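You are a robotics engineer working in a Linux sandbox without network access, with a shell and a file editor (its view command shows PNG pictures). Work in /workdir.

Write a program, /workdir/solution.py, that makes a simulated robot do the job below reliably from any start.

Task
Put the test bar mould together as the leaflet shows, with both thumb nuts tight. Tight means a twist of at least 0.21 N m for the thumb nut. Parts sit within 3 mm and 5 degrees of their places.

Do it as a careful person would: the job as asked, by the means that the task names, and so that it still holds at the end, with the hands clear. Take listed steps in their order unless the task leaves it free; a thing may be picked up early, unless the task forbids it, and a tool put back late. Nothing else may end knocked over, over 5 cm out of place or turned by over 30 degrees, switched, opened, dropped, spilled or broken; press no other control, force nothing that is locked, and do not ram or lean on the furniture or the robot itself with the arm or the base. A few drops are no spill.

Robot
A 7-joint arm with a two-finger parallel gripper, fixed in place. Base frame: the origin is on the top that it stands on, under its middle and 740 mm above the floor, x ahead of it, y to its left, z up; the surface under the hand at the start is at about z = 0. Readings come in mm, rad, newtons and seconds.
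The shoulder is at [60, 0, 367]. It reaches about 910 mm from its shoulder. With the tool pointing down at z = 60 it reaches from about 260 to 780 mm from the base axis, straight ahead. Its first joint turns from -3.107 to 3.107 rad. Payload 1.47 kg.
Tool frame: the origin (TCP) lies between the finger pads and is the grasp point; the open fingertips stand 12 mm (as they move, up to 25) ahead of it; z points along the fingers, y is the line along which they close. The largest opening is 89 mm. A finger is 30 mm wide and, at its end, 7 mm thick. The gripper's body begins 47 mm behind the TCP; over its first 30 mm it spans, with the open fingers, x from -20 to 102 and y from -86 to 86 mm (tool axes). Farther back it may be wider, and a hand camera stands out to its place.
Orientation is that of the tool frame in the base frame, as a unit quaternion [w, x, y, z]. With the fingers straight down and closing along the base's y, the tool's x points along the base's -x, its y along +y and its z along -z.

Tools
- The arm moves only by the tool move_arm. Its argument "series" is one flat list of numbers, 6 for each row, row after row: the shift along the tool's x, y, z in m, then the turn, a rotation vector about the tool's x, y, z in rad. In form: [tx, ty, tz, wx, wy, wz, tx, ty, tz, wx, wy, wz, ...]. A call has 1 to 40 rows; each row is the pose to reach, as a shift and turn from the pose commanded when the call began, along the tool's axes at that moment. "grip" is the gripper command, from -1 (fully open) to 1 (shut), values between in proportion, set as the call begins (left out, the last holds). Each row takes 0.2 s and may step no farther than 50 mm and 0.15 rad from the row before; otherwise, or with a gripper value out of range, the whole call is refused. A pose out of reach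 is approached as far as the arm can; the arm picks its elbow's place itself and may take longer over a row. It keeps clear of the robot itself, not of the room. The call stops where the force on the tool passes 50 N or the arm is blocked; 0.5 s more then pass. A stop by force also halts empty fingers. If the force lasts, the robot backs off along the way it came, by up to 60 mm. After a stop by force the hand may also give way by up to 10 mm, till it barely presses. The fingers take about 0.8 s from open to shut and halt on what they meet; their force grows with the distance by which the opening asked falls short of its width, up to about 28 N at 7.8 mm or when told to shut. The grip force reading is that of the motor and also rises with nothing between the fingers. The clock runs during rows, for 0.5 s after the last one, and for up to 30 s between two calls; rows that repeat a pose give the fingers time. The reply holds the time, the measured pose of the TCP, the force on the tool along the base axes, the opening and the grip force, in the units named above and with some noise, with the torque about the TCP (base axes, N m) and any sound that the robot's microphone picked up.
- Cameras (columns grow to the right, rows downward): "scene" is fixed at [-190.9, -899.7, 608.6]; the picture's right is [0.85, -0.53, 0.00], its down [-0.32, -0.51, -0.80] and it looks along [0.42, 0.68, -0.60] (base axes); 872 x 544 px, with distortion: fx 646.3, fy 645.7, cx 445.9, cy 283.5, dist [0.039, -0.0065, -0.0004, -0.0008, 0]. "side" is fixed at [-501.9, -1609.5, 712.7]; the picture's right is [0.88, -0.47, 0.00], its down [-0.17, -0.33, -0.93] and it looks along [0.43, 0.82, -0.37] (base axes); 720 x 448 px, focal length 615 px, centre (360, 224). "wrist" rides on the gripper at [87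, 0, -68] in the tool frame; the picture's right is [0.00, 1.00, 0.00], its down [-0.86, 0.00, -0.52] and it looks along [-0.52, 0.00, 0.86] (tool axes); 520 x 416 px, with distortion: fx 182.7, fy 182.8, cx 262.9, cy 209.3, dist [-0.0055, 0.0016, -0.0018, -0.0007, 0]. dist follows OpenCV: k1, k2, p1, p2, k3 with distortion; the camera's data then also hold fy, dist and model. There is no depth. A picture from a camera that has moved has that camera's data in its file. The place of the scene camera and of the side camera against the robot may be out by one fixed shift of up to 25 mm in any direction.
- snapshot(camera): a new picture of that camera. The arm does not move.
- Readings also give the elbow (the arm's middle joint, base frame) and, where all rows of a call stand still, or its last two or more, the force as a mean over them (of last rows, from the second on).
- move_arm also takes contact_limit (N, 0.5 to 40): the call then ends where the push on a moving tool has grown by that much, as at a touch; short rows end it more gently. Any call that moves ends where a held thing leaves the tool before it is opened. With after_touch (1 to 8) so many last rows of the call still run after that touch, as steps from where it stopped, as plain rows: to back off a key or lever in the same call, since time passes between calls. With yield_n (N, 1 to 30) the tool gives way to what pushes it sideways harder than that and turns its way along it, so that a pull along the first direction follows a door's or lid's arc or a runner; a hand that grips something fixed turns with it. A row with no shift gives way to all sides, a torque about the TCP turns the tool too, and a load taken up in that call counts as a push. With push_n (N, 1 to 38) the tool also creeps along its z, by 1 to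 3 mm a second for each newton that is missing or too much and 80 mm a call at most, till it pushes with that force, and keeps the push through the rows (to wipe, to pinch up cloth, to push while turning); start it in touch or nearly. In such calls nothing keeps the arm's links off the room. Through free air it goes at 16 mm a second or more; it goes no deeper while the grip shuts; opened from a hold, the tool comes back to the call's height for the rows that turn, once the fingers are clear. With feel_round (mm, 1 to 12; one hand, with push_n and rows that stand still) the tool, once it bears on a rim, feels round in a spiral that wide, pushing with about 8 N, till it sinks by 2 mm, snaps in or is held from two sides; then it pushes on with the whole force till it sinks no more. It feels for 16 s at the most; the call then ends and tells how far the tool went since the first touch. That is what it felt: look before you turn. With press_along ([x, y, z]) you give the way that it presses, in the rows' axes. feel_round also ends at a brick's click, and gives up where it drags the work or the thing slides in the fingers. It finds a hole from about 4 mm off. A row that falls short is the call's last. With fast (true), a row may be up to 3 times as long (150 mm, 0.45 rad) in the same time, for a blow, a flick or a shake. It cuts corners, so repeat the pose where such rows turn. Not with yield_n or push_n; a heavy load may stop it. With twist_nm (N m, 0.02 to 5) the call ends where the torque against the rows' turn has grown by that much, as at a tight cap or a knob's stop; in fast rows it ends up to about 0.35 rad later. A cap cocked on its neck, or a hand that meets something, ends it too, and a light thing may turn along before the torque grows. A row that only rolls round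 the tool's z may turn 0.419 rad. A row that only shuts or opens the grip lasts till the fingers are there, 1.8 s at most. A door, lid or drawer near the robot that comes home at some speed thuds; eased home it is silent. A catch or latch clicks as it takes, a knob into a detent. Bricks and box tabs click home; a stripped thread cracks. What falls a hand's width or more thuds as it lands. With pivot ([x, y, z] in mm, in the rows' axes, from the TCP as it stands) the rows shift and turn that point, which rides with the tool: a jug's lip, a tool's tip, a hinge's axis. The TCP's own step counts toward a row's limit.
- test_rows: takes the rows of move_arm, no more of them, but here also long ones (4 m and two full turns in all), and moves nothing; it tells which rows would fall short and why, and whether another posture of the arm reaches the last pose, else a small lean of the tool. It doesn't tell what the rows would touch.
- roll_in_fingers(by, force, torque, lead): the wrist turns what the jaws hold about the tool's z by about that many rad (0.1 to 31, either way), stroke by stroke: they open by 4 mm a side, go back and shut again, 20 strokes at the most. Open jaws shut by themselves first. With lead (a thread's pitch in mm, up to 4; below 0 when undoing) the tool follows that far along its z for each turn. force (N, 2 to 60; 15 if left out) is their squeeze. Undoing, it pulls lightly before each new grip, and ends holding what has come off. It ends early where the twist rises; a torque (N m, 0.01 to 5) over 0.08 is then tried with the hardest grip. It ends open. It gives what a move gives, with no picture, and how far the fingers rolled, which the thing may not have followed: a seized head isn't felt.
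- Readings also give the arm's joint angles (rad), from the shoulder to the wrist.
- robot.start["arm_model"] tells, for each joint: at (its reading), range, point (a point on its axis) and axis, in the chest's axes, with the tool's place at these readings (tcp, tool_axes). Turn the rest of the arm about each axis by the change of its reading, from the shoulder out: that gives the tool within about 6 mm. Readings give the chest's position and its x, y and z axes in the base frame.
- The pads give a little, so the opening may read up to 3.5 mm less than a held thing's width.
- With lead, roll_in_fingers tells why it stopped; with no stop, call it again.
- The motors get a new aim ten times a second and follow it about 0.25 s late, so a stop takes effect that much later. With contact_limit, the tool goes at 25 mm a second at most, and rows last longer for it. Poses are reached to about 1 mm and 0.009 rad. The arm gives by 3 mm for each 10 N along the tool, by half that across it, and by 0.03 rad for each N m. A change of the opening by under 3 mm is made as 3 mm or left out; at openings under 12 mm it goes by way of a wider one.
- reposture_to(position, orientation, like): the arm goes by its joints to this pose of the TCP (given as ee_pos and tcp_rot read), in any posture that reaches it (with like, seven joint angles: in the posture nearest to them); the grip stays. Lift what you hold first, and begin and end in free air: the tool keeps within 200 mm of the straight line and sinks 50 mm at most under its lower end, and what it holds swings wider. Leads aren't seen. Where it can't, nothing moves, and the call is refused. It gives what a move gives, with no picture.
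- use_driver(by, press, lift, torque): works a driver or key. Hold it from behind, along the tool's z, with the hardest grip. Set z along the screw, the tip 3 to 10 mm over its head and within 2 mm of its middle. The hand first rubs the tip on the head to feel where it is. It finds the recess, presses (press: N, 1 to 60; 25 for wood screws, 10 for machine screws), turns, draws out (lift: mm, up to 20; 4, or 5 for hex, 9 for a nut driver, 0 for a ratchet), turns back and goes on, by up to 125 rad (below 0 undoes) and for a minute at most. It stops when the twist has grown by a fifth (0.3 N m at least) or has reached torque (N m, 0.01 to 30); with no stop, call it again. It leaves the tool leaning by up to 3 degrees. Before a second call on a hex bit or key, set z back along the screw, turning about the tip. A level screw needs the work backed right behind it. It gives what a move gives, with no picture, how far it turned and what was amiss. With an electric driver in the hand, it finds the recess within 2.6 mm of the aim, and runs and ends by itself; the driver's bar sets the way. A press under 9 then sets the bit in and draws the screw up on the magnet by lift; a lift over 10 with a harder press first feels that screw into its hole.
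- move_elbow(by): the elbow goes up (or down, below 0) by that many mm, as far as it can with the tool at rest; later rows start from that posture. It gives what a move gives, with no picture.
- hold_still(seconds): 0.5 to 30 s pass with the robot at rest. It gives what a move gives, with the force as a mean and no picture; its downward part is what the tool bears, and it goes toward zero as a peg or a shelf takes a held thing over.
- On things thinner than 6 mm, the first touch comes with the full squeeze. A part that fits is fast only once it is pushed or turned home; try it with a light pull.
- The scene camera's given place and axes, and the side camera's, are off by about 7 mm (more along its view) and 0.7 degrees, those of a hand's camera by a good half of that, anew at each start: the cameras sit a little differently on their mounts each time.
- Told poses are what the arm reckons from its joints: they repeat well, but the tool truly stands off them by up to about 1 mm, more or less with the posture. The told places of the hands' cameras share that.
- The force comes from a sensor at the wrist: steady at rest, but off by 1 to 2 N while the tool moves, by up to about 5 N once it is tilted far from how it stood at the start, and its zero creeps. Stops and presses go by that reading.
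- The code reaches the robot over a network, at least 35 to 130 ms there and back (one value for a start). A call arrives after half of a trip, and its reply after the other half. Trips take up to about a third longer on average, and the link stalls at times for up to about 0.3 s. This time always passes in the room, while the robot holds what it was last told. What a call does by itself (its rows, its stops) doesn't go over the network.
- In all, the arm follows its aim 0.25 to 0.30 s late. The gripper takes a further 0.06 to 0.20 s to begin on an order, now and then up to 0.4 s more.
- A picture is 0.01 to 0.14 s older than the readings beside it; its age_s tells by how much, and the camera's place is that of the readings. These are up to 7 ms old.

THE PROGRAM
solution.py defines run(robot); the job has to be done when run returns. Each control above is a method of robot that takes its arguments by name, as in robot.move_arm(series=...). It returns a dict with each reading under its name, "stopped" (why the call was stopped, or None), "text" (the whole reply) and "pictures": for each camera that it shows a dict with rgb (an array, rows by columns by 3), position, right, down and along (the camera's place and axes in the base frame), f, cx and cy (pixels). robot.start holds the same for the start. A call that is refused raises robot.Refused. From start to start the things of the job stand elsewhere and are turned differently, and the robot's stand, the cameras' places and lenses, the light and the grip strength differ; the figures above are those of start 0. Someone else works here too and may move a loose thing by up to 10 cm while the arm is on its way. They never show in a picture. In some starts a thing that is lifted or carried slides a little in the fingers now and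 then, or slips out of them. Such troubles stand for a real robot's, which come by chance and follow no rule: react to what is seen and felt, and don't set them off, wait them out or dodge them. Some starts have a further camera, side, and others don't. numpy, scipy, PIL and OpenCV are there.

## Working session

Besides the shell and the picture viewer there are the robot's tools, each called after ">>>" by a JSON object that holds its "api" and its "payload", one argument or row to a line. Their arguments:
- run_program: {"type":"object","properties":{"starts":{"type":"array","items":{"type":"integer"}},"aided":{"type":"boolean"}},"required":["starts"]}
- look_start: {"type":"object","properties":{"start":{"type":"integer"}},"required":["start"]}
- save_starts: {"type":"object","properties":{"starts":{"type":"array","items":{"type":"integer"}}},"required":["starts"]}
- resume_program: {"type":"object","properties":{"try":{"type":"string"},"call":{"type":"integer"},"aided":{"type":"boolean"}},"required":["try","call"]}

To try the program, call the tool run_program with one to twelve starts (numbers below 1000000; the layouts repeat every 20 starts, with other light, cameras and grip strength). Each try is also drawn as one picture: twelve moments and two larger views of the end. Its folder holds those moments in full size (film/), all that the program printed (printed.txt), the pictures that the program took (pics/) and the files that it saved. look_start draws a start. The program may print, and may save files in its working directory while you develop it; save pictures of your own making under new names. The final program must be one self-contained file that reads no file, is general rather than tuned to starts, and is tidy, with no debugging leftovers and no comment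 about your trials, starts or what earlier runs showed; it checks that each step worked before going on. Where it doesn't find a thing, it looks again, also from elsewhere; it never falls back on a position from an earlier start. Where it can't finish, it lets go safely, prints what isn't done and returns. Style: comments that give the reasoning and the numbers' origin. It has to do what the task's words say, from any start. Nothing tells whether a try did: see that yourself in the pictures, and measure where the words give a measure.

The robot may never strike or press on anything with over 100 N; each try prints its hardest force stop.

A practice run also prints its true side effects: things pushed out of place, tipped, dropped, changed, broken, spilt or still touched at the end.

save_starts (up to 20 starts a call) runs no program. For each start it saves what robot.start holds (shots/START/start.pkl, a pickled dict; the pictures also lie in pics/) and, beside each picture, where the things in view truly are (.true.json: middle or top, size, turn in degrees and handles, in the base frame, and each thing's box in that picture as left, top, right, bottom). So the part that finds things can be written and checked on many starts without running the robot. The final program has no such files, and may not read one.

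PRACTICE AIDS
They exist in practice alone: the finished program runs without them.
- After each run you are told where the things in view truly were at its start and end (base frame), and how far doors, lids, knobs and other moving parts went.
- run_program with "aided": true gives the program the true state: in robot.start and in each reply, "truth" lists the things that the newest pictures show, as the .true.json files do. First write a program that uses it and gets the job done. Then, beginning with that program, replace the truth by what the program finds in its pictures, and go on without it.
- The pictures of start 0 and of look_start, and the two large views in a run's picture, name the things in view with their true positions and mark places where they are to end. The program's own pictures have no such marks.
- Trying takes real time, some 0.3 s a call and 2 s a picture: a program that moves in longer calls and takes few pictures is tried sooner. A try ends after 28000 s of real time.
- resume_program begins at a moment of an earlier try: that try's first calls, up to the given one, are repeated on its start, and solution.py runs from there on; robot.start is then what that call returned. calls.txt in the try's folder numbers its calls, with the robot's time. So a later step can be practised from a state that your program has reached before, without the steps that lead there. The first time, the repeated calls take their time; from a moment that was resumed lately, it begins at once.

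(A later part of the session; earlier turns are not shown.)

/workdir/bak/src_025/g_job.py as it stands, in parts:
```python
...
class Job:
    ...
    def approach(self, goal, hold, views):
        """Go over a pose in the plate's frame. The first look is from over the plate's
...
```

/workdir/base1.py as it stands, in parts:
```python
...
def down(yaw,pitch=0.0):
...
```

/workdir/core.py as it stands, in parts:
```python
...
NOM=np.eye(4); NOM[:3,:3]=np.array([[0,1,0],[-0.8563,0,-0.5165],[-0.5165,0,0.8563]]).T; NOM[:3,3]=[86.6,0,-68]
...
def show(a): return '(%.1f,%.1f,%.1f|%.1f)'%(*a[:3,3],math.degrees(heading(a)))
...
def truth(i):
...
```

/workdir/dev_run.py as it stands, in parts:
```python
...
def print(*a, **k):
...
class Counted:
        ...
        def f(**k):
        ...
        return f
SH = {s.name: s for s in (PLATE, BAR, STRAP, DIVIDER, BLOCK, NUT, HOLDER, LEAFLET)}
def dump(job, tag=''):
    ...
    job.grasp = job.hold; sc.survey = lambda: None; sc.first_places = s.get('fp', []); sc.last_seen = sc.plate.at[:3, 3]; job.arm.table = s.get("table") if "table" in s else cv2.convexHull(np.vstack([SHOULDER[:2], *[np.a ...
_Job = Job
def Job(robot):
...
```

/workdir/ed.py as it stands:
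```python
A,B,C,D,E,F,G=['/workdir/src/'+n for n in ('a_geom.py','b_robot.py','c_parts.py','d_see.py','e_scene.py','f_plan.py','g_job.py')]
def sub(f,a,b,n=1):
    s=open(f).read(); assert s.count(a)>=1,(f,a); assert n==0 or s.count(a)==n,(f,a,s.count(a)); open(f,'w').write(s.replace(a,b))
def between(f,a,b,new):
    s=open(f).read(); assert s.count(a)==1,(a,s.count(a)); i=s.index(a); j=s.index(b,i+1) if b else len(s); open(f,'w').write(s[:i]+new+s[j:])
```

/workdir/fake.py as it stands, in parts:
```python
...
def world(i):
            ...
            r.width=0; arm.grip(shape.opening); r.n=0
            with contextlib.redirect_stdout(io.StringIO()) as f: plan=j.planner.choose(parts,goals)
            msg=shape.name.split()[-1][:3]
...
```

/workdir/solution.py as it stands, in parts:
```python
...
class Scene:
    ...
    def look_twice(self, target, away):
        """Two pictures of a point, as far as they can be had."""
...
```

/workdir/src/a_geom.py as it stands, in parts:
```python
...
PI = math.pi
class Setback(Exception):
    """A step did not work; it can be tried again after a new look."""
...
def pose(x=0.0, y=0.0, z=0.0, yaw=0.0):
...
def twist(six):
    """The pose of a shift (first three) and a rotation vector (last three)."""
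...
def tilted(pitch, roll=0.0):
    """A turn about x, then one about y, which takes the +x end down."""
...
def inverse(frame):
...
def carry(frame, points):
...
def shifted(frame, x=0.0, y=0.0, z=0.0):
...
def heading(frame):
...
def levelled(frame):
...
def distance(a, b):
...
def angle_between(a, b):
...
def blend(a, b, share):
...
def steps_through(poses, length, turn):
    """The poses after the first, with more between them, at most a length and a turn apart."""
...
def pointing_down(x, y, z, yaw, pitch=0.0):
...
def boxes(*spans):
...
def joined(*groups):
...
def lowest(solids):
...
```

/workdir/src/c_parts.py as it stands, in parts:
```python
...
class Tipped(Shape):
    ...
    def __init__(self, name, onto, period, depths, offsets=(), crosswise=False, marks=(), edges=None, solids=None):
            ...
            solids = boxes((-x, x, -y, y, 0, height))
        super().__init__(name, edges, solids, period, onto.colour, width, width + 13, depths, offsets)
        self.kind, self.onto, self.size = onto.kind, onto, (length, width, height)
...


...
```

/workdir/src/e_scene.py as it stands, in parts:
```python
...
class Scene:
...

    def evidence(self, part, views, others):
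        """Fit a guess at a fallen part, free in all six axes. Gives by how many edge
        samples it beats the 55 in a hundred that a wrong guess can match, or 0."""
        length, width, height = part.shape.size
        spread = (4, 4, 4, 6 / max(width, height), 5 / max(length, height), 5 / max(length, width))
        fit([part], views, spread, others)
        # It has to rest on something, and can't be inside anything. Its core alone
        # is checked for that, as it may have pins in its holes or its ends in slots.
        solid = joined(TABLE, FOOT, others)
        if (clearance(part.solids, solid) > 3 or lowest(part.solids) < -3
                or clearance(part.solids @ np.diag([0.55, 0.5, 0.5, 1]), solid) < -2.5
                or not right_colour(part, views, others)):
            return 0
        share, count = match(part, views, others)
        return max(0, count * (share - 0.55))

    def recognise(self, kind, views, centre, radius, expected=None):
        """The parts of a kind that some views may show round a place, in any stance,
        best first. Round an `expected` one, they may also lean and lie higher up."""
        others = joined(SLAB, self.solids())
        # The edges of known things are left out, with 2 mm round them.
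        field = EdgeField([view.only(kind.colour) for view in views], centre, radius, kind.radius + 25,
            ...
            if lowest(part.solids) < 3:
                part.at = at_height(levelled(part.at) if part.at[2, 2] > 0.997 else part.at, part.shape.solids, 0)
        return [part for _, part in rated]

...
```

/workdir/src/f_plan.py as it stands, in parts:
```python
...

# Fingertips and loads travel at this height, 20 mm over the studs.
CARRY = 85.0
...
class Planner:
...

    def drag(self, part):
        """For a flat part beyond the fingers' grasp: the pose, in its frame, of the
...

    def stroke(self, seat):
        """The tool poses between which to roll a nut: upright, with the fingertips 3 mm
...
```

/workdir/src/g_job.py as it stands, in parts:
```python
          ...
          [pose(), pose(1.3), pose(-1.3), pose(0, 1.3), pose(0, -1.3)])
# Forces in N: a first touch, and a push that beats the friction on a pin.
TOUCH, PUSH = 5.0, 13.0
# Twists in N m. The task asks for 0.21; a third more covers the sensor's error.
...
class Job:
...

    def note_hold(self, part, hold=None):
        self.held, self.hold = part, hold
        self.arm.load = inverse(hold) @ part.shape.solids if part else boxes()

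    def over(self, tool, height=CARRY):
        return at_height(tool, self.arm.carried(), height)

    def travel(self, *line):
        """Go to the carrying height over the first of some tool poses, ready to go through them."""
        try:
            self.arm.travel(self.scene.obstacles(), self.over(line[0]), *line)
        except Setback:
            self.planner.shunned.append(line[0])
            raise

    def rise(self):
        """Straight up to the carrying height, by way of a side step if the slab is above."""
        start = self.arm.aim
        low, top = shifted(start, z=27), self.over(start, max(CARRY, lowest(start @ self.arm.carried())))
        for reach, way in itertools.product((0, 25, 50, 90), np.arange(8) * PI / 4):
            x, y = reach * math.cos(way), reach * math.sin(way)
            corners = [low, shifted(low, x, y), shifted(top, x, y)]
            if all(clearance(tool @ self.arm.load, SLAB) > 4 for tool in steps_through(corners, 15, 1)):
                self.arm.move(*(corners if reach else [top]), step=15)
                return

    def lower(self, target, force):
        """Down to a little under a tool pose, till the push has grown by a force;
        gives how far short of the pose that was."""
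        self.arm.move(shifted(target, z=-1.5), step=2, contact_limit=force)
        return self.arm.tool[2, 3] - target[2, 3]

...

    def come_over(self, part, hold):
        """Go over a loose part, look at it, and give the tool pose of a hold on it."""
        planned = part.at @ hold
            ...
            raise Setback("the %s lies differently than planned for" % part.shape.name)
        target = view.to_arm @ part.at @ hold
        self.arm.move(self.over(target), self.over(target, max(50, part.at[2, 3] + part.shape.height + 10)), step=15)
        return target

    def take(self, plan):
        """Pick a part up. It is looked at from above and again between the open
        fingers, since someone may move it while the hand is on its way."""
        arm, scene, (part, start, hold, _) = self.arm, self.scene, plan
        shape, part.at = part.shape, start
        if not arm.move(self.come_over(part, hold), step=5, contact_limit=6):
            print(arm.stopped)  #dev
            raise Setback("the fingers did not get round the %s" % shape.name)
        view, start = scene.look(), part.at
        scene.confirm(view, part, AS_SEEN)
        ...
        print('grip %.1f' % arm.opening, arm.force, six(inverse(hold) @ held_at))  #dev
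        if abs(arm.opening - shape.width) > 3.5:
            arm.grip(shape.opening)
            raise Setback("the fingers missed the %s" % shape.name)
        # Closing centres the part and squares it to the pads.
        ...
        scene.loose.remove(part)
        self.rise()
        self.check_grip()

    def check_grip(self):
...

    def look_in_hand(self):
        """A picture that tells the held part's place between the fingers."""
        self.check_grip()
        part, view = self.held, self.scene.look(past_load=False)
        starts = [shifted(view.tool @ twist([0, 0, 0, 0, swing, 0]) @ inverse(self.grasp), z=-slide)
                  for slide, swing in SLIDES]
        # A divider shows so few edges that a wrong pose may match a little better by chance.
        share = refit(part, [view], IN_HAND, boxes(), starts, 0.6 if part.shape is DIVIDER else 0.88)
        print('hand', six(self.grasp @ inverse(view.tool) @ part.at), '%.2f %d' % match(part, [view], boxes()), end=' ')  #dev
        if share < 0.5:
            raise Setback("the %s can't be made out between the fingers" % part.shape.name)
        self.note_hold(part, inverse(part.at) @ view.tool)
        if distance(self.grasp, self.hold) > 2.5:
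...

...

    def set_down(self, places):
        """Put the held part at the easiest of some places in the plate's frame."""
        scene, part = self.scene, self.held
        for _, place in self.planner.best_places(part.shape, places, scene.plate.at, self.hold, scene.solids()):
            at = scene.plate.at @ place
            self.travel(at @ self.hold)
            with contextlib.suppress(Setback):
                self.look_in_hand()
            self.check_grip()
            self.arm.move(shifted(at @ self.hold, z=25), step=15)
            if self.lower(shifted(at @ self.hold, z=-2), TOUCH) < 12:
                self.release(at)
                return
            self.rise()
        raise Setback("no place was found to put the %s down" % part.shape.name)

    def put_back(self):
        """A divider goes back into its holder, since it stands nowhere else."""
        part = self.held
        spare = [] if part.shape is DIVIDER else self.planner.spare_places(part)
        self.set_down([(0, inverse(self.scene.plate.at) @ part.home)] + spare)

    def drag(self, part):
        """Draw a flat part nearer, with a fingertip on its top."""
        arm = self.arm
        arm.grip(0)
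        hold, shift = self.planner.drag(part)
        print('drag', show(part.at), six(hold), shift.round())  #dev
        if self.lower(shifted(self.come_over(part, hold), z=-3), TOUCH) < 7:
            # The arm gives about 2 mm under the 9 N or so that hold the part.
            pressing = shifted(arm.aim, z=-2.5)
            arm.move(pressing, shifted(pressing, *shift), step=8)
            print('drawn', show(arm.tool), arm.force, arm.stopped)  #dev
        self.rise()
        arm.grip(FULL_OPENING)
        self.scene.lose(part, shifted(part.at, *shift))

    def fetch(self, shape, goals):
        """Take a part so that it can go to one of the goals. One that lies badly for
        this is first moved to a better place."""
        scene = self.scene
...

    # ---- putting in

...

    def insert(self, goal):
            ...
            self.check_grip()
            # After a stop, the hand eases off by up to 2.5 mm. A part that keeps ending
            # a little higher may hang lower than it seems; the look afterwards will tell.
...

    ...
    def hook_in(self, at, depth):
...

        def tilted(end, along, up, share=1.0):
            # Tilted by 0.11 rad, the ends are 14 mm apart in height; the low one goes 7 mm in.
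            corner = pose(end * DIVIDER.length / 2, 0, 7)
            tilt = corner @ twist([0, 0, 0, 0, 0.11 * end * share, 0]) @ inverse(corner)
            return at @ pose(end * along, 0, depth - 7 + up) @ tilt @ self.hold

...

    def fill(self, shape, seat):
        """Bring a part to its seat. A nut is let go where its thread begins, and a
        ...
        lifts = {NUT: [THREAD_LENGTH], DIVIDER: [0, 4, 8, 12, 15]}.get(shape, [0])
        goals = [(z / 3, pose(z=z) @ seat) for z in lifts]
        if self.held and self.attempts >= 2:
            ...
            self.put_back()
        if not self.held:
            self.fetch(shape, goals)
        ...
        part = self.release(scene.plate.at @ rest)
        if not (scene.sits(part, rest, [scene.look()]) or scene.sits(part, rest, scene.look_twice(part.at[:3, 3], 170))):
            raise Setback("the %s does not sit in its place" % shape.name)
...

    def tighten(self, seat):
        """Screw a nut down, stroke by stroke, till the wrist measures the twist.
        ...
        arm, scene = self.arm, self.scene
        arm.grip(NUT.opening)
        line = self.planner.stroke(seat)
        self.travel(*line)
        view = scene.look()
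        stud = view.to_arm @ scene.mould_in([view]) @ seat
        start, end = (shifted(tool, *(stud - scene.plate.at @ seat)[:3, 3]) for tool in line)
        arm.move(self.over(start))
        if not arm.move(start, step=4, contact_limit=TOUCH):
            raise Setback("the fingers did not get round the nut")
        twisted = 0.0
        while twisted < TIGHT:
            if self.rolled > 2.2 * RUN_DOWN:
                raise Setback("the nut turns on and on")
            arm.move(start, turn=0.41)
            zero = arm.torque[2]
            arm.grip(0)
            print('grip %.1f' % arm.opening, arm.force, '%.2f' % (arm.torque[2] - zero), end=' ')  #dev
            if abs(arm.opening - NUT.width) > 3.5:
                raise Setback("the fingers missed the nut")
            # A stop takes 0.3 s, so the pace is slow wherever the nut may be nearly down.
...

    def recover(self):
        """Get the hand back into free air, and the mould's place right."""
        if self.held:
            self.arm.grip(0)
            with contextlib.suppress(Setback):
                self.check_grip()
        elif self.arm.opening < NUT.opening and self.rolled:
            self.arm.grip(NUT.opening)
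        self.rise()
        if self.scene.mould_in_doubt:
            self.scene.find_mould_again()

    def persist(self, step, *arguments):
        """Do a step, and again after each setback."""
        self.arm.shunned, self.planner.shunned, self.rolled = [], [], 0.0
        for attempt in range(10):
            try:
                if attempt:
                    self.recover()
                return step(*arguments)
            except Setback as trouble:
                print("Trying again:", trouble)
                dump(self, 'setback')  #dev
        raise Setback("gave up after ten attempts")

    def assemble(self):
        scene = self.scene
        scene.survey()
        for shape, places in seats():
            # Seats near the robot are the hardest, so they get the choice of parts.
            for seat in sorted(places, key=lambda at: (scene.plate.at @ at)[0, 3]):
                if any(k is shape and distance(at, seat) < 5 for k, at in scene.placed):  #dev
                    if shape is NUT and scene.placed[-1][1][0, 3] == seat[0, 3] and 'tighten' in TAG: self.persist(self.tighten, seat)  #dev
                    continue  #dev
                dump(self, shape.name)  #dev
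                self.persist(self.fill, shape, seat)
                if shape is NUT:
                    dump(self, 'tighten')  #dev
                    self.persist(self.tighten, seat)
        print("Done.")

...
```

View /workdir/v/a.png

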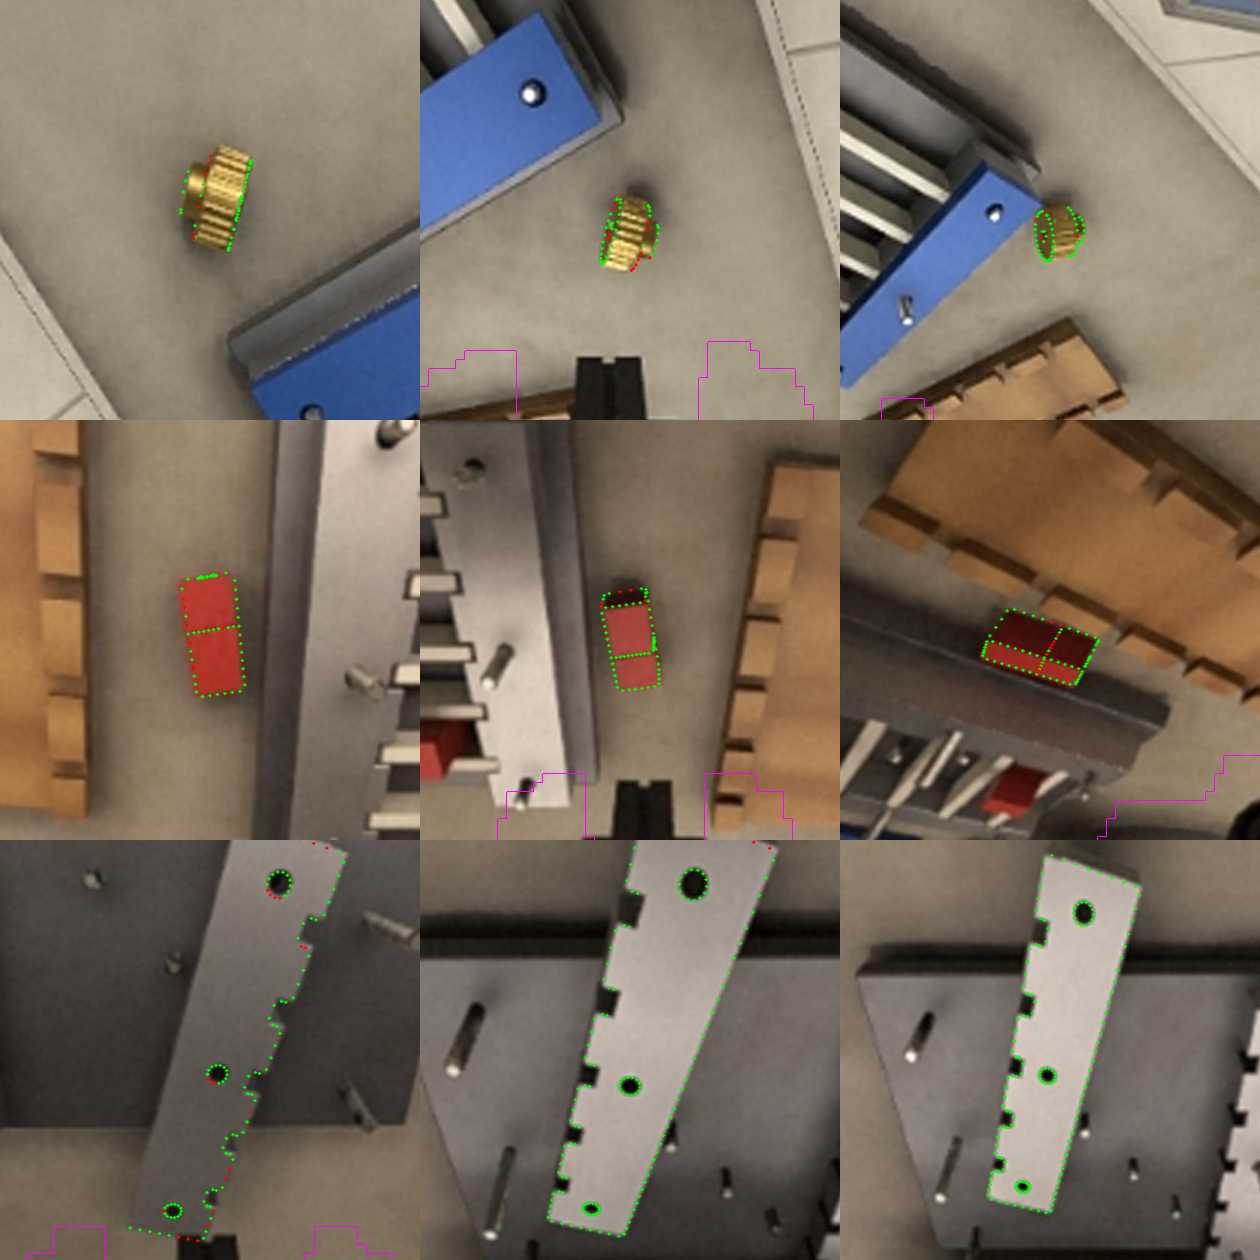

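```bash
cd /workdir; python3 - <<'P'
from ed import *
between(E,"    def evidence(self","    def recognise(",'''    def evidence(self, part, views, others):
        """Fit a guess at a fallen part. Gives by how many edge samples it beats the
        55 in a hundred that a wrong guess can match, or 0."""
        (length, width, height), leans = part.shape.size, part.at[2, 2] < 0.9999
        fit([part], views, (4, 4, 4, leans * 6 / max(width, height), leans * 5 / max(length, height), 5 / length), others)
        if part.shape is LYING_NUT:
            # It is round, so its y can be taken to be level.
            axis = pose(z=part.shape.size[2] / 2)
            part.at = part.at @ axis @ tilted(0, -math.atan2(*part.at[2, 1:3])) @ inverse(axis)
        # It has to rest on something, and can't be inside anything. Its core alone
        # is checked for that, as it may have pins in its holes or its ends in slots.
        solid = joined(TABLE, FOOT, others)
        if (clearance(part.solids, solid) > 3 or lowest(part.solids) < -3
                or clearance(part.solids @ np.diag([0.55, 0.5, 0.5, 1]), solid) < -2.5
                or not right_colour(part, views, others)):
            return 0
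        share, count = match(part, views, others)
        # Two more free angles always match a little better.
        return max(0, count * (share - 0.55 - 0.04 * leans))

''')
sub(E,'''                part.at = at_height(levelled(part.at) if part.at[2, 2] > 0.997 else part.at, part.shape.solids, 0)
''','''                part.at = at_height(part.at, part.shape.solids, 0)
''')
between(F,"# Fingertips and loads travel","    def drag(self",'''# (cost, pitch) of the hand on a part: upright is best.
PITCHES = [(8 * pitch ** 2, pitch) for pitch in (0, 0.15, -0.15, 0.3, -0.3, 0.5, -0.5, 0.7, -0.7, 0.9, -0.9)]
# For a quarter turn, the hand leans one way to take the part and the other way to put
# it down. It can lean farther, and sees more, with the camera on its upper side.
LEANS = [(0, 1.0), (0.3, 0.85), (0.5, 1.12), (0.8, 0.7), (0.8, -0.57), (1.2, -0.72), (1.3, -0.45)]
# Points on a finger's pad, from the middle of its tip.
PAD = np.array([(x, 0, -z) for x in range(-15, 16) for z in range(25)], float)

# The part, its pose as the hold sees it, the tool's pose in its frame, and
# the pose in the plate's frame to bring it to.
Plan = collections.namedtuple("Plan", "part start hold goal")


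def holds(shape, turning):
    """The ways to hold a shape, as (cost, tool pose in its frame): deep and in the middle is best."""
    found, half_length = [], shape.size[0] / 2
    behind_pads = np.array([box for box in hand_boxes(shape.width) if box[2, 3] < -20])
    for (rank, depth), offset, (cost, pitch) in itertools.product(enumerate(shape.depths), shape.offsets,
                                                                  LEANS if turning else PITCHES):
        # A pitched fingertip leads with a corner; what counts is where the pad bears.
        tips = pointing_down(0, 0, shape.height - depth + 15 * abs(math.sin(pitch)), PI * (turning and pitch < 0), pitch)
        points = carry(tips, PAD)
        shift = shape.solids[0, 0, 3] + offset - points[points[:, 2] < shape.height, 0].mean()
        if turning:
            # The pads must not stand out beyond the end that goes down.
            shift = min(shift, half_length - 1.5 - points[:, 0].max())
        hold = shifted(tips, x=shift) @ pose(z=-tip_ahead(shape.width))
        cost += 0.6 * rank + (offset / (0.2 * shape.length)) ** 2
        if turning:
            # The pads' area on the part's middle half, which is all that a round one offers.
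            bite = (np.abs(carry(inverse(shape.solids[0]), points + [shift, 0, 0])) < (0.5, 1, 1)).all(1).sum()
            if bite < 12 or clearance(hold @ behind_pads, shape.solids) < 2:
                continue
            found.append((cost + 30 / bite, hold))
        else:
            # A part that is not the same after a half turn can be held from either end.
            found += [(cost, pose(yaw=turn) @ hold) for turn in ((0, PI) if shape.period > PI else (0,))]
    return found


def backed_off(tool):
    """The pose 25 mm higher from which open fingers get round a part: not straight
    above if the part leans, since they have to move along its sides."""
    up = np.array([0, 0, 1]) - tool[2, 1] * tool[:3, 1]
    return shifted(tool, *(25 * up / np.linalg.norm(up)))


class Planner:
    """Chooses how to take a part so that it can also be put where it belongs."""

    def __init__(self, arm, scene):
        self.arm, self.scene = arm, scene
        self.shunned = []  # tool poses at which something went wrong

    def effort(self, tool, hand, others, *onward):
        """The cost of coming down to a tool pose and going on from there; infinite
        if the hand would touch something or the arm can't do it."""
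        if lowest(tool @ hand) < 0.5 or lowest(tool @ joined(BODY, CAMERA)) < 6:
            return math.inf
        entry = backed_off(tool)
        top = at_height(entry, hand, max(self.scene.headroom() + 25, lowest(entry @ hand)))
        way = [tool, blend(tool, entry, 0.5), entry, blend(entry, top, 0.3), top] + steps_through([tool, *onward], 40, 0.3)
        gap = min(min(clearance(t @ hand, others, 6), clearance(t @ hand, stand_boxes(t), 6) - 0.5) for t in way)
        if gap < 1:
            return math.inf
        failed = sum(distance(tool, other) < 20 and angle_between(tool, other) < 0.2 for other in self.shunned)
        return ((6 - gap) / 3) ** 2 + self.arm.strain(top, tool, *onward) + 4 * failed

    def best_places(self, shape, places, frame, hold, others):
        """Of some places (cost, pose in a frame) for a shape, those that are easiest to reach with a hold."""
        hand, rated = hand_boxes(shape.opening, shape.width), []
        options = [(cost + self.arm.strain(frame @ at @ hold), cost, at) for cost, at in places
                   if clearance(frame @ at @ hold @ hand, others, 2) >= 1]
        # The strain at the place itself is quick to reckon, and the effort is never less.
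        for least, cost, at in sorted(options, key=lambda option: option[0]):
            if least < min([effort + 1 for effort, _ in rated], default=math.inf):
                rated.append((cost + self.effort(frame @ at @ hold, hand, others), at))
        return sorted((pair for pair in rated if pair[0] < math.inf), key=lambda pair: pair[0])[:2]

    def choose(self, parts, goals, turning=False):
        """The cheapest plan that takes one of some like parts to one of the goals
        (cost, pose in the plate's frame), or None: a best-first search."""
        shape, scene = parts[0].shape, self.scene
        order, refused = itertools.count(), set()

        def allowed(tool):
            if tool.tobytes() in refused or not self.arm.allows(tool):
                refused.add(tool.tobytes())
            return tool.tobytes() not in refused

        def with_goal(plan):
            return [(more, plan._replace(goal=goal)) for more, goal in
                    self.best_places(shape, goals, scene.plate.at, plan.hold, scene.solids(*parts))]

        def with_part(plan):
            return [(more, plan._replace(part=part, start=start)) for part in parts for more, start in
                    self.best_places(shape, shape.alike([(0, part.at)]), np.eye(4), plan.hold, scene.solids(part))]

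        # A plan is filled in step by step: the hold, then the end that offers less choice.
        queue = sorted((cost, next(order), Plan(None, None, hold, None)) for cost, hold in holds(shape, turning))
        while queue:
            cost, _, plan = heapq.heappop(queue)
            steps = []
            if plan.goal is None and (plan.part or len(goals) <= 12):
                steps = with_goal(plan)
            elif plan.part is None:
                steps = with_part(plan)
            elif allowed(scene.plate.at @ plan.goal @ plan.hold) and allowed(plan.start @ plan.hold):
                print('plan %.1f' % cost, shape.name, show(plan.start), six(inverse(pointing_down(0, 0, 0, 0)) @ plan.hold), show(plan.goal), len(refused))  #dev
                return plan
            for more, step in steps:
                heapq.heappush(queue, (cost + more, next(order), step))
        return None

    def spare_places(self, part, turning=False):
        """Free places on the table to set a part down at, turned or as it is, as goals.
        Best are those with room for a leaning hand, at an easy reach and near."""
        scene, spots, costs = self.scene, [], []
        others = joined(FOOT, SLAB, scene.solids(part))
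        for spot in itertools.product(range(0, 700, 25), range(-600, 600, 25)):
            reach = math.hypot(*(spot - SHOULDER[:2]))
            if 250 < reach < 620 and cv2.pointPolygonTest(self.arm.table, spot, True) > 10:
                room = clearance(pose(*spot) @ boxes((-1, 1, -1, 1, 0, 100)), others, 130)
                spots.append(spot)
                costs.append(abs(reach - 420) / 100 + ((130 - room) / 50) ** 2 + math.hypot(*(spot - part.at[:2, 3])) / 400)
        turn = inverse(part.shape.turn) if turning else np.eye(4)
        places = [(cost, pose(*spot, 0, yaw) @ turn) for spot, cost in zip(*thinned(np.array(spots), np.array(costs), 70, 5))
                  for yaw in np.arange(8) * PI / 4]
        return [(cost, inverse(scene.plate.at) @ at) for cost, at in places if clearance(at @ part.shape.solids, others) > 20]

''')
# ---------------- job
between(G,"    def note_hold(self","    def lower(self",'''    def note_hold(self, part, hold=None):
        self.held, self.hold = part, hold
        self.arm.load, self.arm.width = (inverse(hold) @ part.shape.solids, part.shape.width) if part else (boxes(), 0)

    def over(self, tool, height=None):
        """A tool pose, raised till all that the hand carries is at a height."""
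        short = (height or self.scene.headroom()) - lowest(tool @ self.arm.carried())
        return shifted(tool, z=max(0, short))

    def travel(self, *line):
        """Go to the carrying height over the first of some tool poses, ready to go through them."""
        try:
            self.arm.travel(self.scene.obstacles(), self.over(backed_off(line[0])), *line)
        except Setback:
            if not self.arm.has_lost_load():
                self.planner.shunned.append(line[0])
            raise

    def rise(self):
        """Up to the carrying height, by way of a side step if the slab is above."""
        low = backed_off(self.arm.aim)
        top = self.over(low)
        for reach, way in itertools.product((0, 25, 50, 90), np.arange(8) * PI / 4):
            x, y = reach * math.cos(way), reach * math.sin(way)
            corners = [low, shifted(low, x, y), shifted(top, x, y)]
            if all(clearance(tool @ self.arm.load, SLAB) > 4 for tool in steps_through(corners, 15, 1)):
                self.arm.move(*(corners if reach else [low, top]), step=15)
                return

''')
between(G,"        target = view.to_arm @ part.at @ hold\n","    def take(",'''        target = view.to_arm @ part.at @ hold
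        entry = backed_off(target)
        self.arm.move(self.over(entry), self.over(entry, max(50, highest(part.solids) + 10)), step=15)
        # A fingertip may come to rest on what the part lies on.
        if not self.arm.move(entry, target, step=5, contact_limit=6) and self.arm.tool[2, 3] > target[2, 3] + 2.5:
            print(self.arm.stopped)  #dev
            self.planner.shunned.append(planned)
            self.scene.lose(part)
            raise Setback("the fingers did not get to the %s" % part.shape.name)

''')
sub(G,'''    def come_over(self, part, hold):
        """Go over a loose part, look at it, and give the tool pose of a hold on it."""''','''    def approach(self, part, hold):
        """Go over a loose part, look at it, and come down to a tool pose in its frame."""''')
sub(G,'''        if not arm.move(self.come_over(part, hold), step=5, contact_limit=6):
            print(arm.stopped)  #dev
            raise Setback("the fingers did not get round the %s" % shape.name)
''','''        self.approach(part, hold)
''')
sub(G,'''        if abs(arm.opening - shape.width) > 3.5:
            arm.grip(shape.opening)
''','''        if abs(arm.opening - shape.width) > PAD_GIVE:
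            arm.grip(shape.opening)
            scene.lose(part)
''')
between(G,"        self.rise()\n        self.check_grip()\n","    def look_in_hand(","        self.rise()\n\n")
sub(G,'''        self.check_grip()
        part, view = self.held''','''        part, view = self.held''')
sub(G,"shifted(view.tool @ twist([0, 0, 0, 0, swing, 0]) @ inverse(self.grasp), z=-slide)","shifted(view.tool @ tilted(swing) @ inverse(self.grasp), z=-slide)")
sub(G,'''        # A divider shows so few edges that a wrong pose may match a little better by chance.
        share = refit(part, [view], IN_HAND, boxes(), starts, 0.6 if part.shape is DIVIDER else 0.88)
''','''        refit(part, [view], IN_HAND, boxes(), starts, 0.88)
''')
sub(G,'''        if share < 0.5:
            raise Setback("the %s can't be made out between the fingers" % part.shape.name)
''','')
between(G,"    def set_down(self","    # ---- putting in",'''    def set_down(self, places):
        """Put the held part at the easiest of some places in the plate's frame."""
        scene, part = self.scene, self.held
        for _, place in self.planner.best_places(part.shape, places, scene.plate.at, self.hold, scene.solids()):
            at = scene.plate.at @ place
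            self.travel(at @ self.hold)
            self.arm.move(shifted(at @ self.hold, z=25), step=15)
            # It may have slid down in the fingers by some mm.
            if self.lower(shifted(at @ self.hold, z=-2), LIGHT_TOUCH) < 14:
                self.release(at)
                if at[2, 2] < 0.5:
                    # It has been turned over, and a new look has to tell how it stands now.
                    part.shape, part.at = part.shape.onto, at @ part.shape.turn
                    scene.lose(part)
                return
            self.rise()
        raise Setback("no place was found to put the %s down" % part.shape.name)

    def put_aside(self):
        part = self.held
        turnings = (False, True) if isinstance(part.shape, Tipped) else (False,)
        self.set_down([place for turning in turnings for place in self.planner.spare_places(part, turning)])

    def drag(self, part):
        """Draw a flat part to a better place, with a fingertip on its top."""
        arm = self.arm
        arm.grip(0)
        hold, shift = self.planner.drag(part)
        print('drag', show(part.at), six(hold), shift.round())  #dev
        self.approach(part, shifted(hold, z=4))
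        self.lower(shifted(arm.aim, z=-7), TOUCH)
        # The arm gives about 2 mm under the 9 N or so that hold the part.
        pressing = shifted(arm.aim, z=-2.5)
        arm.move(pressing, shifted(pressing, *shift), step=8)
        print('drawn', show(arm.tool), arm.force, arm.stopped)  #dev
        self.rise()
        part.at = shifted(part.at, *shift)
        self.scene.lose(part)

    def fetch(self, shape, goals):
        """Take a part so that it can go to one of the goals. One that has fallen over
        is first turned upright, and one that lies badly moved to a better place."""
        scene, planner = self.scene, self.planner
        for _ in range(8):
            scene.search(shape)
            # One that has fallen comes first: it may be in the way of the others.
            fallen = [part for part in scene.lying(shape) if part.shape is not shape or part.at[2, 3] > PLATE_TOP - 3]
            parts = fallen[:1] or scene.lying(shape)
            if not parts:
                raise Setback("no %s was found" % shape.name)
            self.arm.grip(parts[0].shape.opening)
            upright = parts[0].shape is shape
            plan = planner.choose(parts, goals if upright else planner.spare_places(parts[0], True), not upright)
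            if plan and upright:
                self.take(plan)
                return
            plan = plan or planner.choose(parts, planner.spare_places(parts[0]))
            if plan:
                self.take(plan)
                self.set_down([(0, plan.goal)])
            else:
                self.drag(min(parts, key=lambda part: np.linalg.norm(part.at[:3, 3] - SHOULDER)))
        raise Setback("no way was found to take the %s" % shape.name)

''')
sub(G,'''            self.check_grip()
            # After a stop''','''            # After a stop''')
sub(G,"TOUCH, PUSH = 5.0, 13.0","LIGHT_TOUCH, TOUCH, PUSH = 3.5, 5.0, 13.0")
sub(G,"# Forces in N: a first touch, and a push that beats the friction on a pin.","# Forces in N: the least that the sensor tells in a move, a sure touch, and a push\n# that beats the friction on a pin.")
sub(G,"def tilted(end, along","def dipped(end, along")
s=open(G).read(); i=s.index("def dipped"); j=s.index("    def fill("); s=s[:i]+s[i:j].replace("tilted(end","dipped(end").replace("twist([0, 0, 0, 0, 0.11 * end * share, 0])","tilted(0.11 * end * share)")+s[j:]; open(G,'w').write(s)
between(G,"        goals = [(z / 3","        if not self.held:",'''        goals = shape.alike([(z / 3, pose(z=z) @ seat) for z in lifts])
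        if self.held and self.attempts != 1:
            # It was on its way to a spare place, or has twice failed to go in with this hold.
            self.planner.shunned.append(scene.plate.at @ self.plan.goal @ self.plan.hold)
            self.attempts = 0
            self.put_aside()
''')
sub(G,"scene.look_twice(part.at[:3, 3], 170))):","scene.look_from_sides(part.at[:3, 3], 170))):")
sub(G,'''            arm.move(start, turn=0.41)
            zero''','''            if arm.stopped or twisted > 0.1:
                # Rows may roll fast only if they do nothing else, so first back onto the axis.
                arm.move(start @ pose(yaw=heading(inverse(start) @ arm.aim)))
            arm.move(start, turn=0.41)
            zero''')
sub(G,"            if abs(arm.opening - NUT.width) > 3.5:","            if abs(arm.opening - NUT.width) > PAD_GIVE:")
between(G,"    def recover(self)",None,'''    def recover(self):
        """Get the hand back into free air, and what is known up to date."""
        arm, part = self.arm, self.held
        if arm.has_lost_load():
            part.at = arm.tool @ inverse(self.hold)
            print('! dropped', part.shape.name, part.at[:3, 3].round())  #dev
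            self.scene.lost.append(part)
            self.note_hold(None)
        elif not part and self.rolled:
            arm.grip(NUT.opening)
        if lowest(arm.aim @ arm.carried()) < self.scene.headroom() - 5:
            self.rise()
        if self.scene.mould_in_doubt:
            self.scene.find_mould_again()

    def persist(self, step, *arguments):
        """Do a step, and again after each setback."""
        self.arm.shunned, self.planner.shunned, self.rolled = [], [], 0.0
        for attempt in range(12):
            try:
                if attempt:
                    self.recover()
                return step(*arguments)
            except (Setback, self.arm.robot.Refused) as trouble:
                print("Trying again:", trouble)
                dump(self, 'setback')  #dev
        raise Setback("it went wrong twelve times")

    def complete(self, shape, places):
        """Do one step of the leaflet, till a look from all sides finds it done."""
        for _ in range(4):
            for seat in self.scene.vacant(shape, places):
                dump(self, shape.name)  #dev
                self.persist(self.fill, shape, seat)
                if shape is NUT:
                    dump(self, 'tighten')  #dev
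                    self.persist(self.tighten, seat)
            # A nut has been looked at once tight, and must not be pulled at.
            if shape is not NUT:
                dump(self, 'inspect')  #dev
                self.persist(self.scene.inspect, shape)
            if not self.scene.vacant(shape, places):
                return
        raise Setback("one would not stay in its place")

    def let_go(self):
        """Leave things safe: a held part on the table, the hand open and clear."""
        for step in (self.recover, lambda: self.held and self.put_aside(), self.recover):
            with contextlib.suppress(Setback, self.arm.robot.Refused):
                step()


def run(robot):
    job, steps = Job(robot), seats()
    try:
        job.scene.survey()
        while steps:
            if any(kind is steps[min(1, len(steps) - 1)][0] for kind, _ in job.scene.placed) and len(steps) > 1 or not job.scene.vacant(*steps[0]) and TAG not in ('inspect', 'tighten'): steps.pop(0); continue  #dev
            if TAG == 'tighten': job.persist(job.tighten, job.scene.placed[-1][1])  #dev
            job.complete(*steps[0])
            steps.pop(0)
        print("Done.")
    except (Setback, robot.Refused) as trouble:
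        job.let_go()
        print("Not done: the %s (%s)." % (", ".join(shape.name + "s" for shape, _ in steps), trouble))
    except SystemExit:  #dev
        pass  #dev
''')
sub(G,'''            arm.grip(NUT.opening)
        self.rise()

''','''            arm.grip(NUT.opening)
        self.rise()
        nut = Part(NUT, scene.plate.at @ seat)
        if not (scene.sits(nut, seat, [scene.look()]) or scene.sits(nut, seat, scene.look_from_sides(nut.at[:3, 3], 170))):
            raise Setback("the nut is not down on its strap")

''')
P
grep -n "CARRY\|check_grip\|\.home\|last_seen\|first_places\|look_twice" src/*.py dev_run.py fake.py | cut -c1-150
```

```text
dev_run.py:26:                     placed=[(k.name, a) for k, a in sc.placed], aim=job.arm.aim, fp=sc.first_places, hold=job.hold, tag=tag, table=job.
dev_run.py:33:    job.grasp = job.hold; sc.survey = lambda: None; sc.first_places = s.get('fp', []); sc.last_seen = sc.plate.at[:3, 3]; job.arm.table 
fake.py:26:    sc.told_mount=NOM; sc.first_places=[p.at[:2,3] for p in [sc.plate,*sc.loose]]
```

```bash
cd /workdir; python3 - <<'P'
from ed import *
sub(C,"width, width + 13, depths","width, width + 11, depths")
between(F,"    def drag(self, part):","    def stroke(self",'''    def shifts(self, part):
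        """Ways to slide a part, as (cost, shift): to where it has room round it and is within reach."""
        # What it rests on is no obstacle.
        body, found = shifted(part.solids, z=3), []
        others = joined(FOOT, self.scene.solids(part))
        others = others[[clearance(body, box[None]) > -1 for box in others]]
        least = min(2, clearance(body, others)) - 0.5
        for length, way in itertools.product((15, 35, 60, 110, 170), np.arange(16) * PI / 8):
            shift = length * np.array([math.cos(way), math.sin(way)])
            end, rooms = part.at[:2, 3] + shift, [clearance(shifted(body, *step), others) for step in np.linspace(shift, 0 * shift, 8)]
            reach = math.hypot(*(end - SHOULDER[:2]))
            if min(rooms) > least and cv2.pointPolygonTest(self.arm.table, end.tolist(), True) > -15:
                found.append((length / 100 + ((30 - rooms[0]) / 8) ** 2 + max(0, reach - 630, 230 - reach) / 10
                              + max(0, 25 - clearance(shifted(body, *shift, 50), SLAB)) / 4, shift))
        return sorted(found, key=lambda pair: pair[0])[:4]

    def drag(self, part):
        """For a part that the fingers can't take where it lies: the pose, in its frame, of
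        the shut fingers on its top, and the shift to draw it by. They may lean, with a
        corner on it, to reach farther."""
        hand, others, options = hand_boxes(0), self.scene.solids(part), []
        out = part.at[:2, 3] - SHOULDER[:2]
        for (cost, shift), share, pitch, turn in itertools.product(
                self.shifts(part), (0, 0.35, -0.35, 0.6, -0.6), (0, 0.4, 0.7, 0.9, 1.05), np.arange(4) * PI / 2):
            tool = (pointing_down(*carry(part.solids[0], [share, 0, 1]), math.atan2(out[1], out[0]) + turn, pitch)
                    @ pose(15 * (pitch > 0), 0, -tip_ahead(0)))
            options.append((cost + 3 * share ** 2 + pitch + self.effort(tool, hand, others, shifted(tool, *shift)), tool, shift))
        for cost, tool, shift in sorted(options, key=lambda option: option[0]):
            if cost < math.inf and self.arm.allows(tool):
                return inverse(part.at) @ tool, shift
        raise Setback("the fingers can't get at the %s" % part.shape.name)

''')
between(G,"        twisted = 0.0\n","        self.rise()\n        nut =",'''        twisted = 0.0
        while twisted < TIGHT:
            if self.rolled > 2.2 * RUN_DOWN:
                raise Setback("the nut turns on and on")
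            try:
                # A stop takes 0.3 s, so the pace is slow wherever the nut may be nearly down.
                twisted = self.roll_nut(start, end, self.rolled < RUN_DOWN - 6 and twisted < 0.1)
            finally:
                arm.grip(NUT.opening)
''')
sub(G,"    def tighten(self, seat):",'''    def roll_nut(self, start, end, quick):
        """One stroke between two tool poses; gives the twist on the nut at its end."""
        arm = self.arm
        # Rows may roll fast only if they do nothing else, and a stop leaves the tool a little off the axis.
        on_axis = start @ pose(yaw=heading(inverse(start) @ arm.aim))
        if not np.allclose(on_axis, arm.aim):
            arm.move(on_axis)
        arm.move(start, turn=0.41)
        zero = arm.torque[2]
        arm.grip(0)
        print('grip %.1f' % arm.opening, arm.force, '%.2f' % (arm.torque[2] - zero), end=' ')  #dev
        if abs(arm.opening - NUT.width) > PAD_GIVE:
            raise Setback("the fingers missed the nut")
        arm.move(end, turn=0.41 if quick else 0.08, twist_nm=TWIST_STOP / 2 if quick else TWIST_STOP)
        self.rolled += max(0.5, angle_between(start, arm.tool))
        print('roll %.1f' % self.rolled, show(arm.tool), arm.force, '%.2f' % (arm.torque[2] - zero), arm.stopped, end=' ')  #dev
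        if arm.stopped:
            # A stop lets the arm's spring relax; this winds it up again.
            arm.move(arm.aim @ pose(yaw=0.03))
        print('%.2f' % (arm.torque[2] - zero))  #dev
        return arm.torque[2] - zero

    def tighten(self, seat):''')
sub(G,'''        elif not part and self.rolled:
            arm.grip(NUT.opening)
''','')
s=open('dev_run.py').read()
s=s.replace("SH = {s.name: s for s in (PLATE, BAR, STRAP, DIVIDER, BLOCK, NUT, HOLDER, LEAFLET)}","SH = {s.name: s for s in (PLATE, HOLDER, LEAFLET, *[x for v in STANCES.values() for x in v + [v[1].onto]])}")
s=s.replace("fp=sc.first_places, ","lost=[d(p) for p in sc.lost], opening=job.arm.opening, attempts=job.attempts, ")
i=s.index("    job.grasp = job.hold;"); j=s.index("_Job = Job")
s=s[:i]+"    job.grasp = job.hold; sc.survey = lambda: None; sc.lost = [u(p) for p in s.get('lost', [])]; job.attempts = s.get('attempts', 0)\n    sc.outline_table()\n    if s.get('table') is not None: job.arm.table = s['table']\n    if TAG == 'setback': job.recover()\n"+s[j:]
open('dev_run.py','w').write(s)
s=open('fake.py').read().replace("sc.told_mount=NOM; sc.first_places=[p.at[:2,3] for p in [sc.plate,*sc.loose]]","sc.told_mount=NOM").replace("plan=j.planner.choose(parts,goals)","plan=j.planner.choose(parts,shape.alike(goals))"); open('fake.py','w').write(s)
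P
cat > t27.py <<'P'
from fake import *
# chains of turns from random fallen poses
def chain(i,shape,at,verbose=False):
    r,j=world(i); sc=j.scene; arm=j.arm
    for k,places in seats():
        if k is shape.kind: break
        for seat in places: sc.loose.remove(sc.lying(k)[0]); sc.place(k,seat)
    sc.loose.remove(sc.lying(shape.kind)[0]); part=Part(shape,at)
    if clearance(part.solids,joined(FOOT,sc.solids()))<1: return None
    sc.loose.append(part); msg=''
    while part.shape is not part.shape.kind and len(msg)<150:
        t=time.time(); r.width=0; arm.grip(part.shape.opening); f=io.StringIO()
        with contextlib.redirect_stdout(f):
            plan=j.planner.choose([part],j.planner.spare_places(part,True),True); turned=bool(plan)
            plan=plan or j.planner.choose([part],j.planner.spare_places(part))
            if not plan:
                try: h,sh=j.planner.drag(part); part.at=shifted(part.at,*sh); msg+=' drag%s'%sh.round(); continue
                except Setback: msg+=' STUCK'; break
            part.at=plan.start; r.log=[]
            try:
                j.travel(part.at@plan.hold); arm.move(part.at@plan.hold); r.width=part.shape.width; arm.grip(0); j.note_hold(part,plan.hold); sc.loose.remove(part); j.rise(); r.log=[]
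                g=sc.plate.at@plan.goal; j.travel(g@plan.hold); arm.move(g@plan.hold); r.width=0; j.release(g)
            except Setback as e: msg+=' '+str(e); break
        if turned: part.shape,part.at=part.shape.onto,part.at@part.shape.turn
        h=plan.hold; msg+=' %s%s(p%.2f,n%d,%.0fs)'%('T' if turned else 'R',f.getvalue().split()[1],math.asin(h[2,0]),len(r.log),time.time()-t)
    return msg
if __name__=='__main__':
    rg=np.random.default_rng(int(sys.argv[1]))
    for s in [x for v in STANCES.values() for x in v[1:]+[v[1].onto]]:
        if s.kind is not s: print(s.name,len(holds(s,True)),len(holds(s,False)))
    for shape in [x for v in STANCES.values() for x in v[1:]]:
        for n in range(3):
            m=None
            while m is None:
                i=rg.integers(20); p=truth(i)[0].at@pose(rg.uniform(-330,330),rg.uniform(-110,110),0,rg.uniform(0,7))
                if 200<np.linalg.norm(p[:2,3]-SHOULDER[:2])<700 and p[0,3]>100: m=chain(i,shape,p)
            print(shape.name[:22],i,show(p),m,flush=True)
P
(python3 fake.py 0 17 > o1.txt 2>&1 &) ; timeout 570 python3 t27.py 1; cat o1.txt
```

```text
end bar on its side 155 297
end bar on end 17 33
divider on its side 133 297
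divider on end 17 33
clamp strap on its side 154 297
clamp strap on end 21 33
lying stop block 105 330
upturned stop block 21 33
thumb nut on its rim 42 132
upturned thumb nut 14 22
end bar on its side 5 (401.6,-249.1,0.0|-68.9)  T4.5(p1.00,n9,3s) T0.3(p1.00,n8,1s)
end bar on its side 4 (314.8,8.3,0.0|114.3)  T2.2(p0.85,n11,16s) T0.6(p1.00,n8,1s)
end bar on its side 17 (131.6,299.1,0.0|169.0)  T1.4(p0.85,n8,2s) T2.1(p-0.72,n8,1s)
divider on its side 9 (324.8,-365.7,0.0|174.8)  T2.8(p-0.57,n8,3s) T2.0(p1.00,n7,1s)
divider on its side 18 (299.1,-82.1,0.0|-5.1)  T3.1(p0.85,n9,6s) T1.2(p1.00,n8,2s)
divider on its side 2 (192.4,245.9,0.0|36.0)  T2.4(p1.00,n8,8s) T1.1(p1.00,n8,2s)
clamp strap on its sid 2 (315.1,226.9,0.0|66.4)  T0.5(p1.00,n8,2s) T0.8(p1.00,n8,2s)
clamp strap on its sid 14 (238.6,269.0,0.0|-60.3)  T1.1(p1.00,n8,7s) T0.8(p1.00,n8,1s)
clamp strap on its sid 4 (187.7,-479.4,0.0|-109.5)  T0.9(p0.85,n8,4s) T0.9(p1.00,n8,2s)
lying stop block 12 (135.8,-422.1,0.0|89.2)  T1.9(p-0.57,n8,5s)
lying stop block 12 (302.2,-109.8,0.0|10.8)  T5.3(p-0.57,n11,5s)
lying stop block 10 (248.8,-505.5,0.0|-139.6)  T4.7(p-0.57,n15,7s)
upturned stop block 14 (190.8,-193.5,0.0|-36.2)  T1.7(p1.00,n11,3s) T1.4(p1.00,n8,1s)
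upturned stop block 2 (168.5,349.6,0.0|-13.1)  T1.7(p1.00,n8,3s) T4.0(p0.85,n7,3s)
upturned stop block 12 (340.6,-217.7,0.0|-67.3)  T3.2(p-0.45,n9,3s) T1.9(p1.00,n8,2s)
thumb nut on its rim 7 (156.0,365.1,0.0|54.5)  T2.4(p-0.45,n9,1s)
thumb nut on its rim 18 (261.9,18.2,0.0|14.4)  R2.8(p-0.15,n4,5s) T2.5(p-0.57,n8,2s)
thumb nut on its rim 13 (151.5,-210.3,0.0|-152.8)  T2.9(p1.00,n9,4s)
upturned thumb nut 0 (164.4,-372.2,0.0|64.7)  T2.0(p1.00,n8,4s) R1.2(p0.00,n1,4s) R1.2(p0.00,n0,4s) R1.2(p0.00,n0,5s) R1.2(p0.00,n0,4s) R1.2(p0.00,n0,4s) R1.2(p0.00,n0,5s) R1.2(p0.00,n0,4s) R1.2(p0.00,n0,4s)
upturned thumb nut 8 (209.4,232.1,0.0|-20.2)  T1.1(p1.00,n8,2s) T1.9(p-0.57,n10,1s)
upturned thumb nut 5 (244.3,-295.7,0.0|-44.5)  T1.0(p1.00,n8,1s) T1.7(p1.00,n12,1s)
0 27 bar1:26/0s bar5:48/1s div0:28/0s div1:15/0s div2:14/0s div2:14/0s div1:34/0s blo1:15/0s blo2:27/0s blo2:36/0s str2:27/0s str2:111/0s nut0:28/0s s-1.8/2.8 nut0:19/0s s-1.7/2.8
17 73 bar1:27/0s bar1:15/0s div9:15/0s div2:15/0s div3:16/0s div4:15/0s div7:28/0s blo2:110/0s blo3:17/0s blo13:311/1s str3:411/0s str2:18/0s nut1:211/0s s1.3/2.8 nut0:113/0s s-1.8/2.8
```

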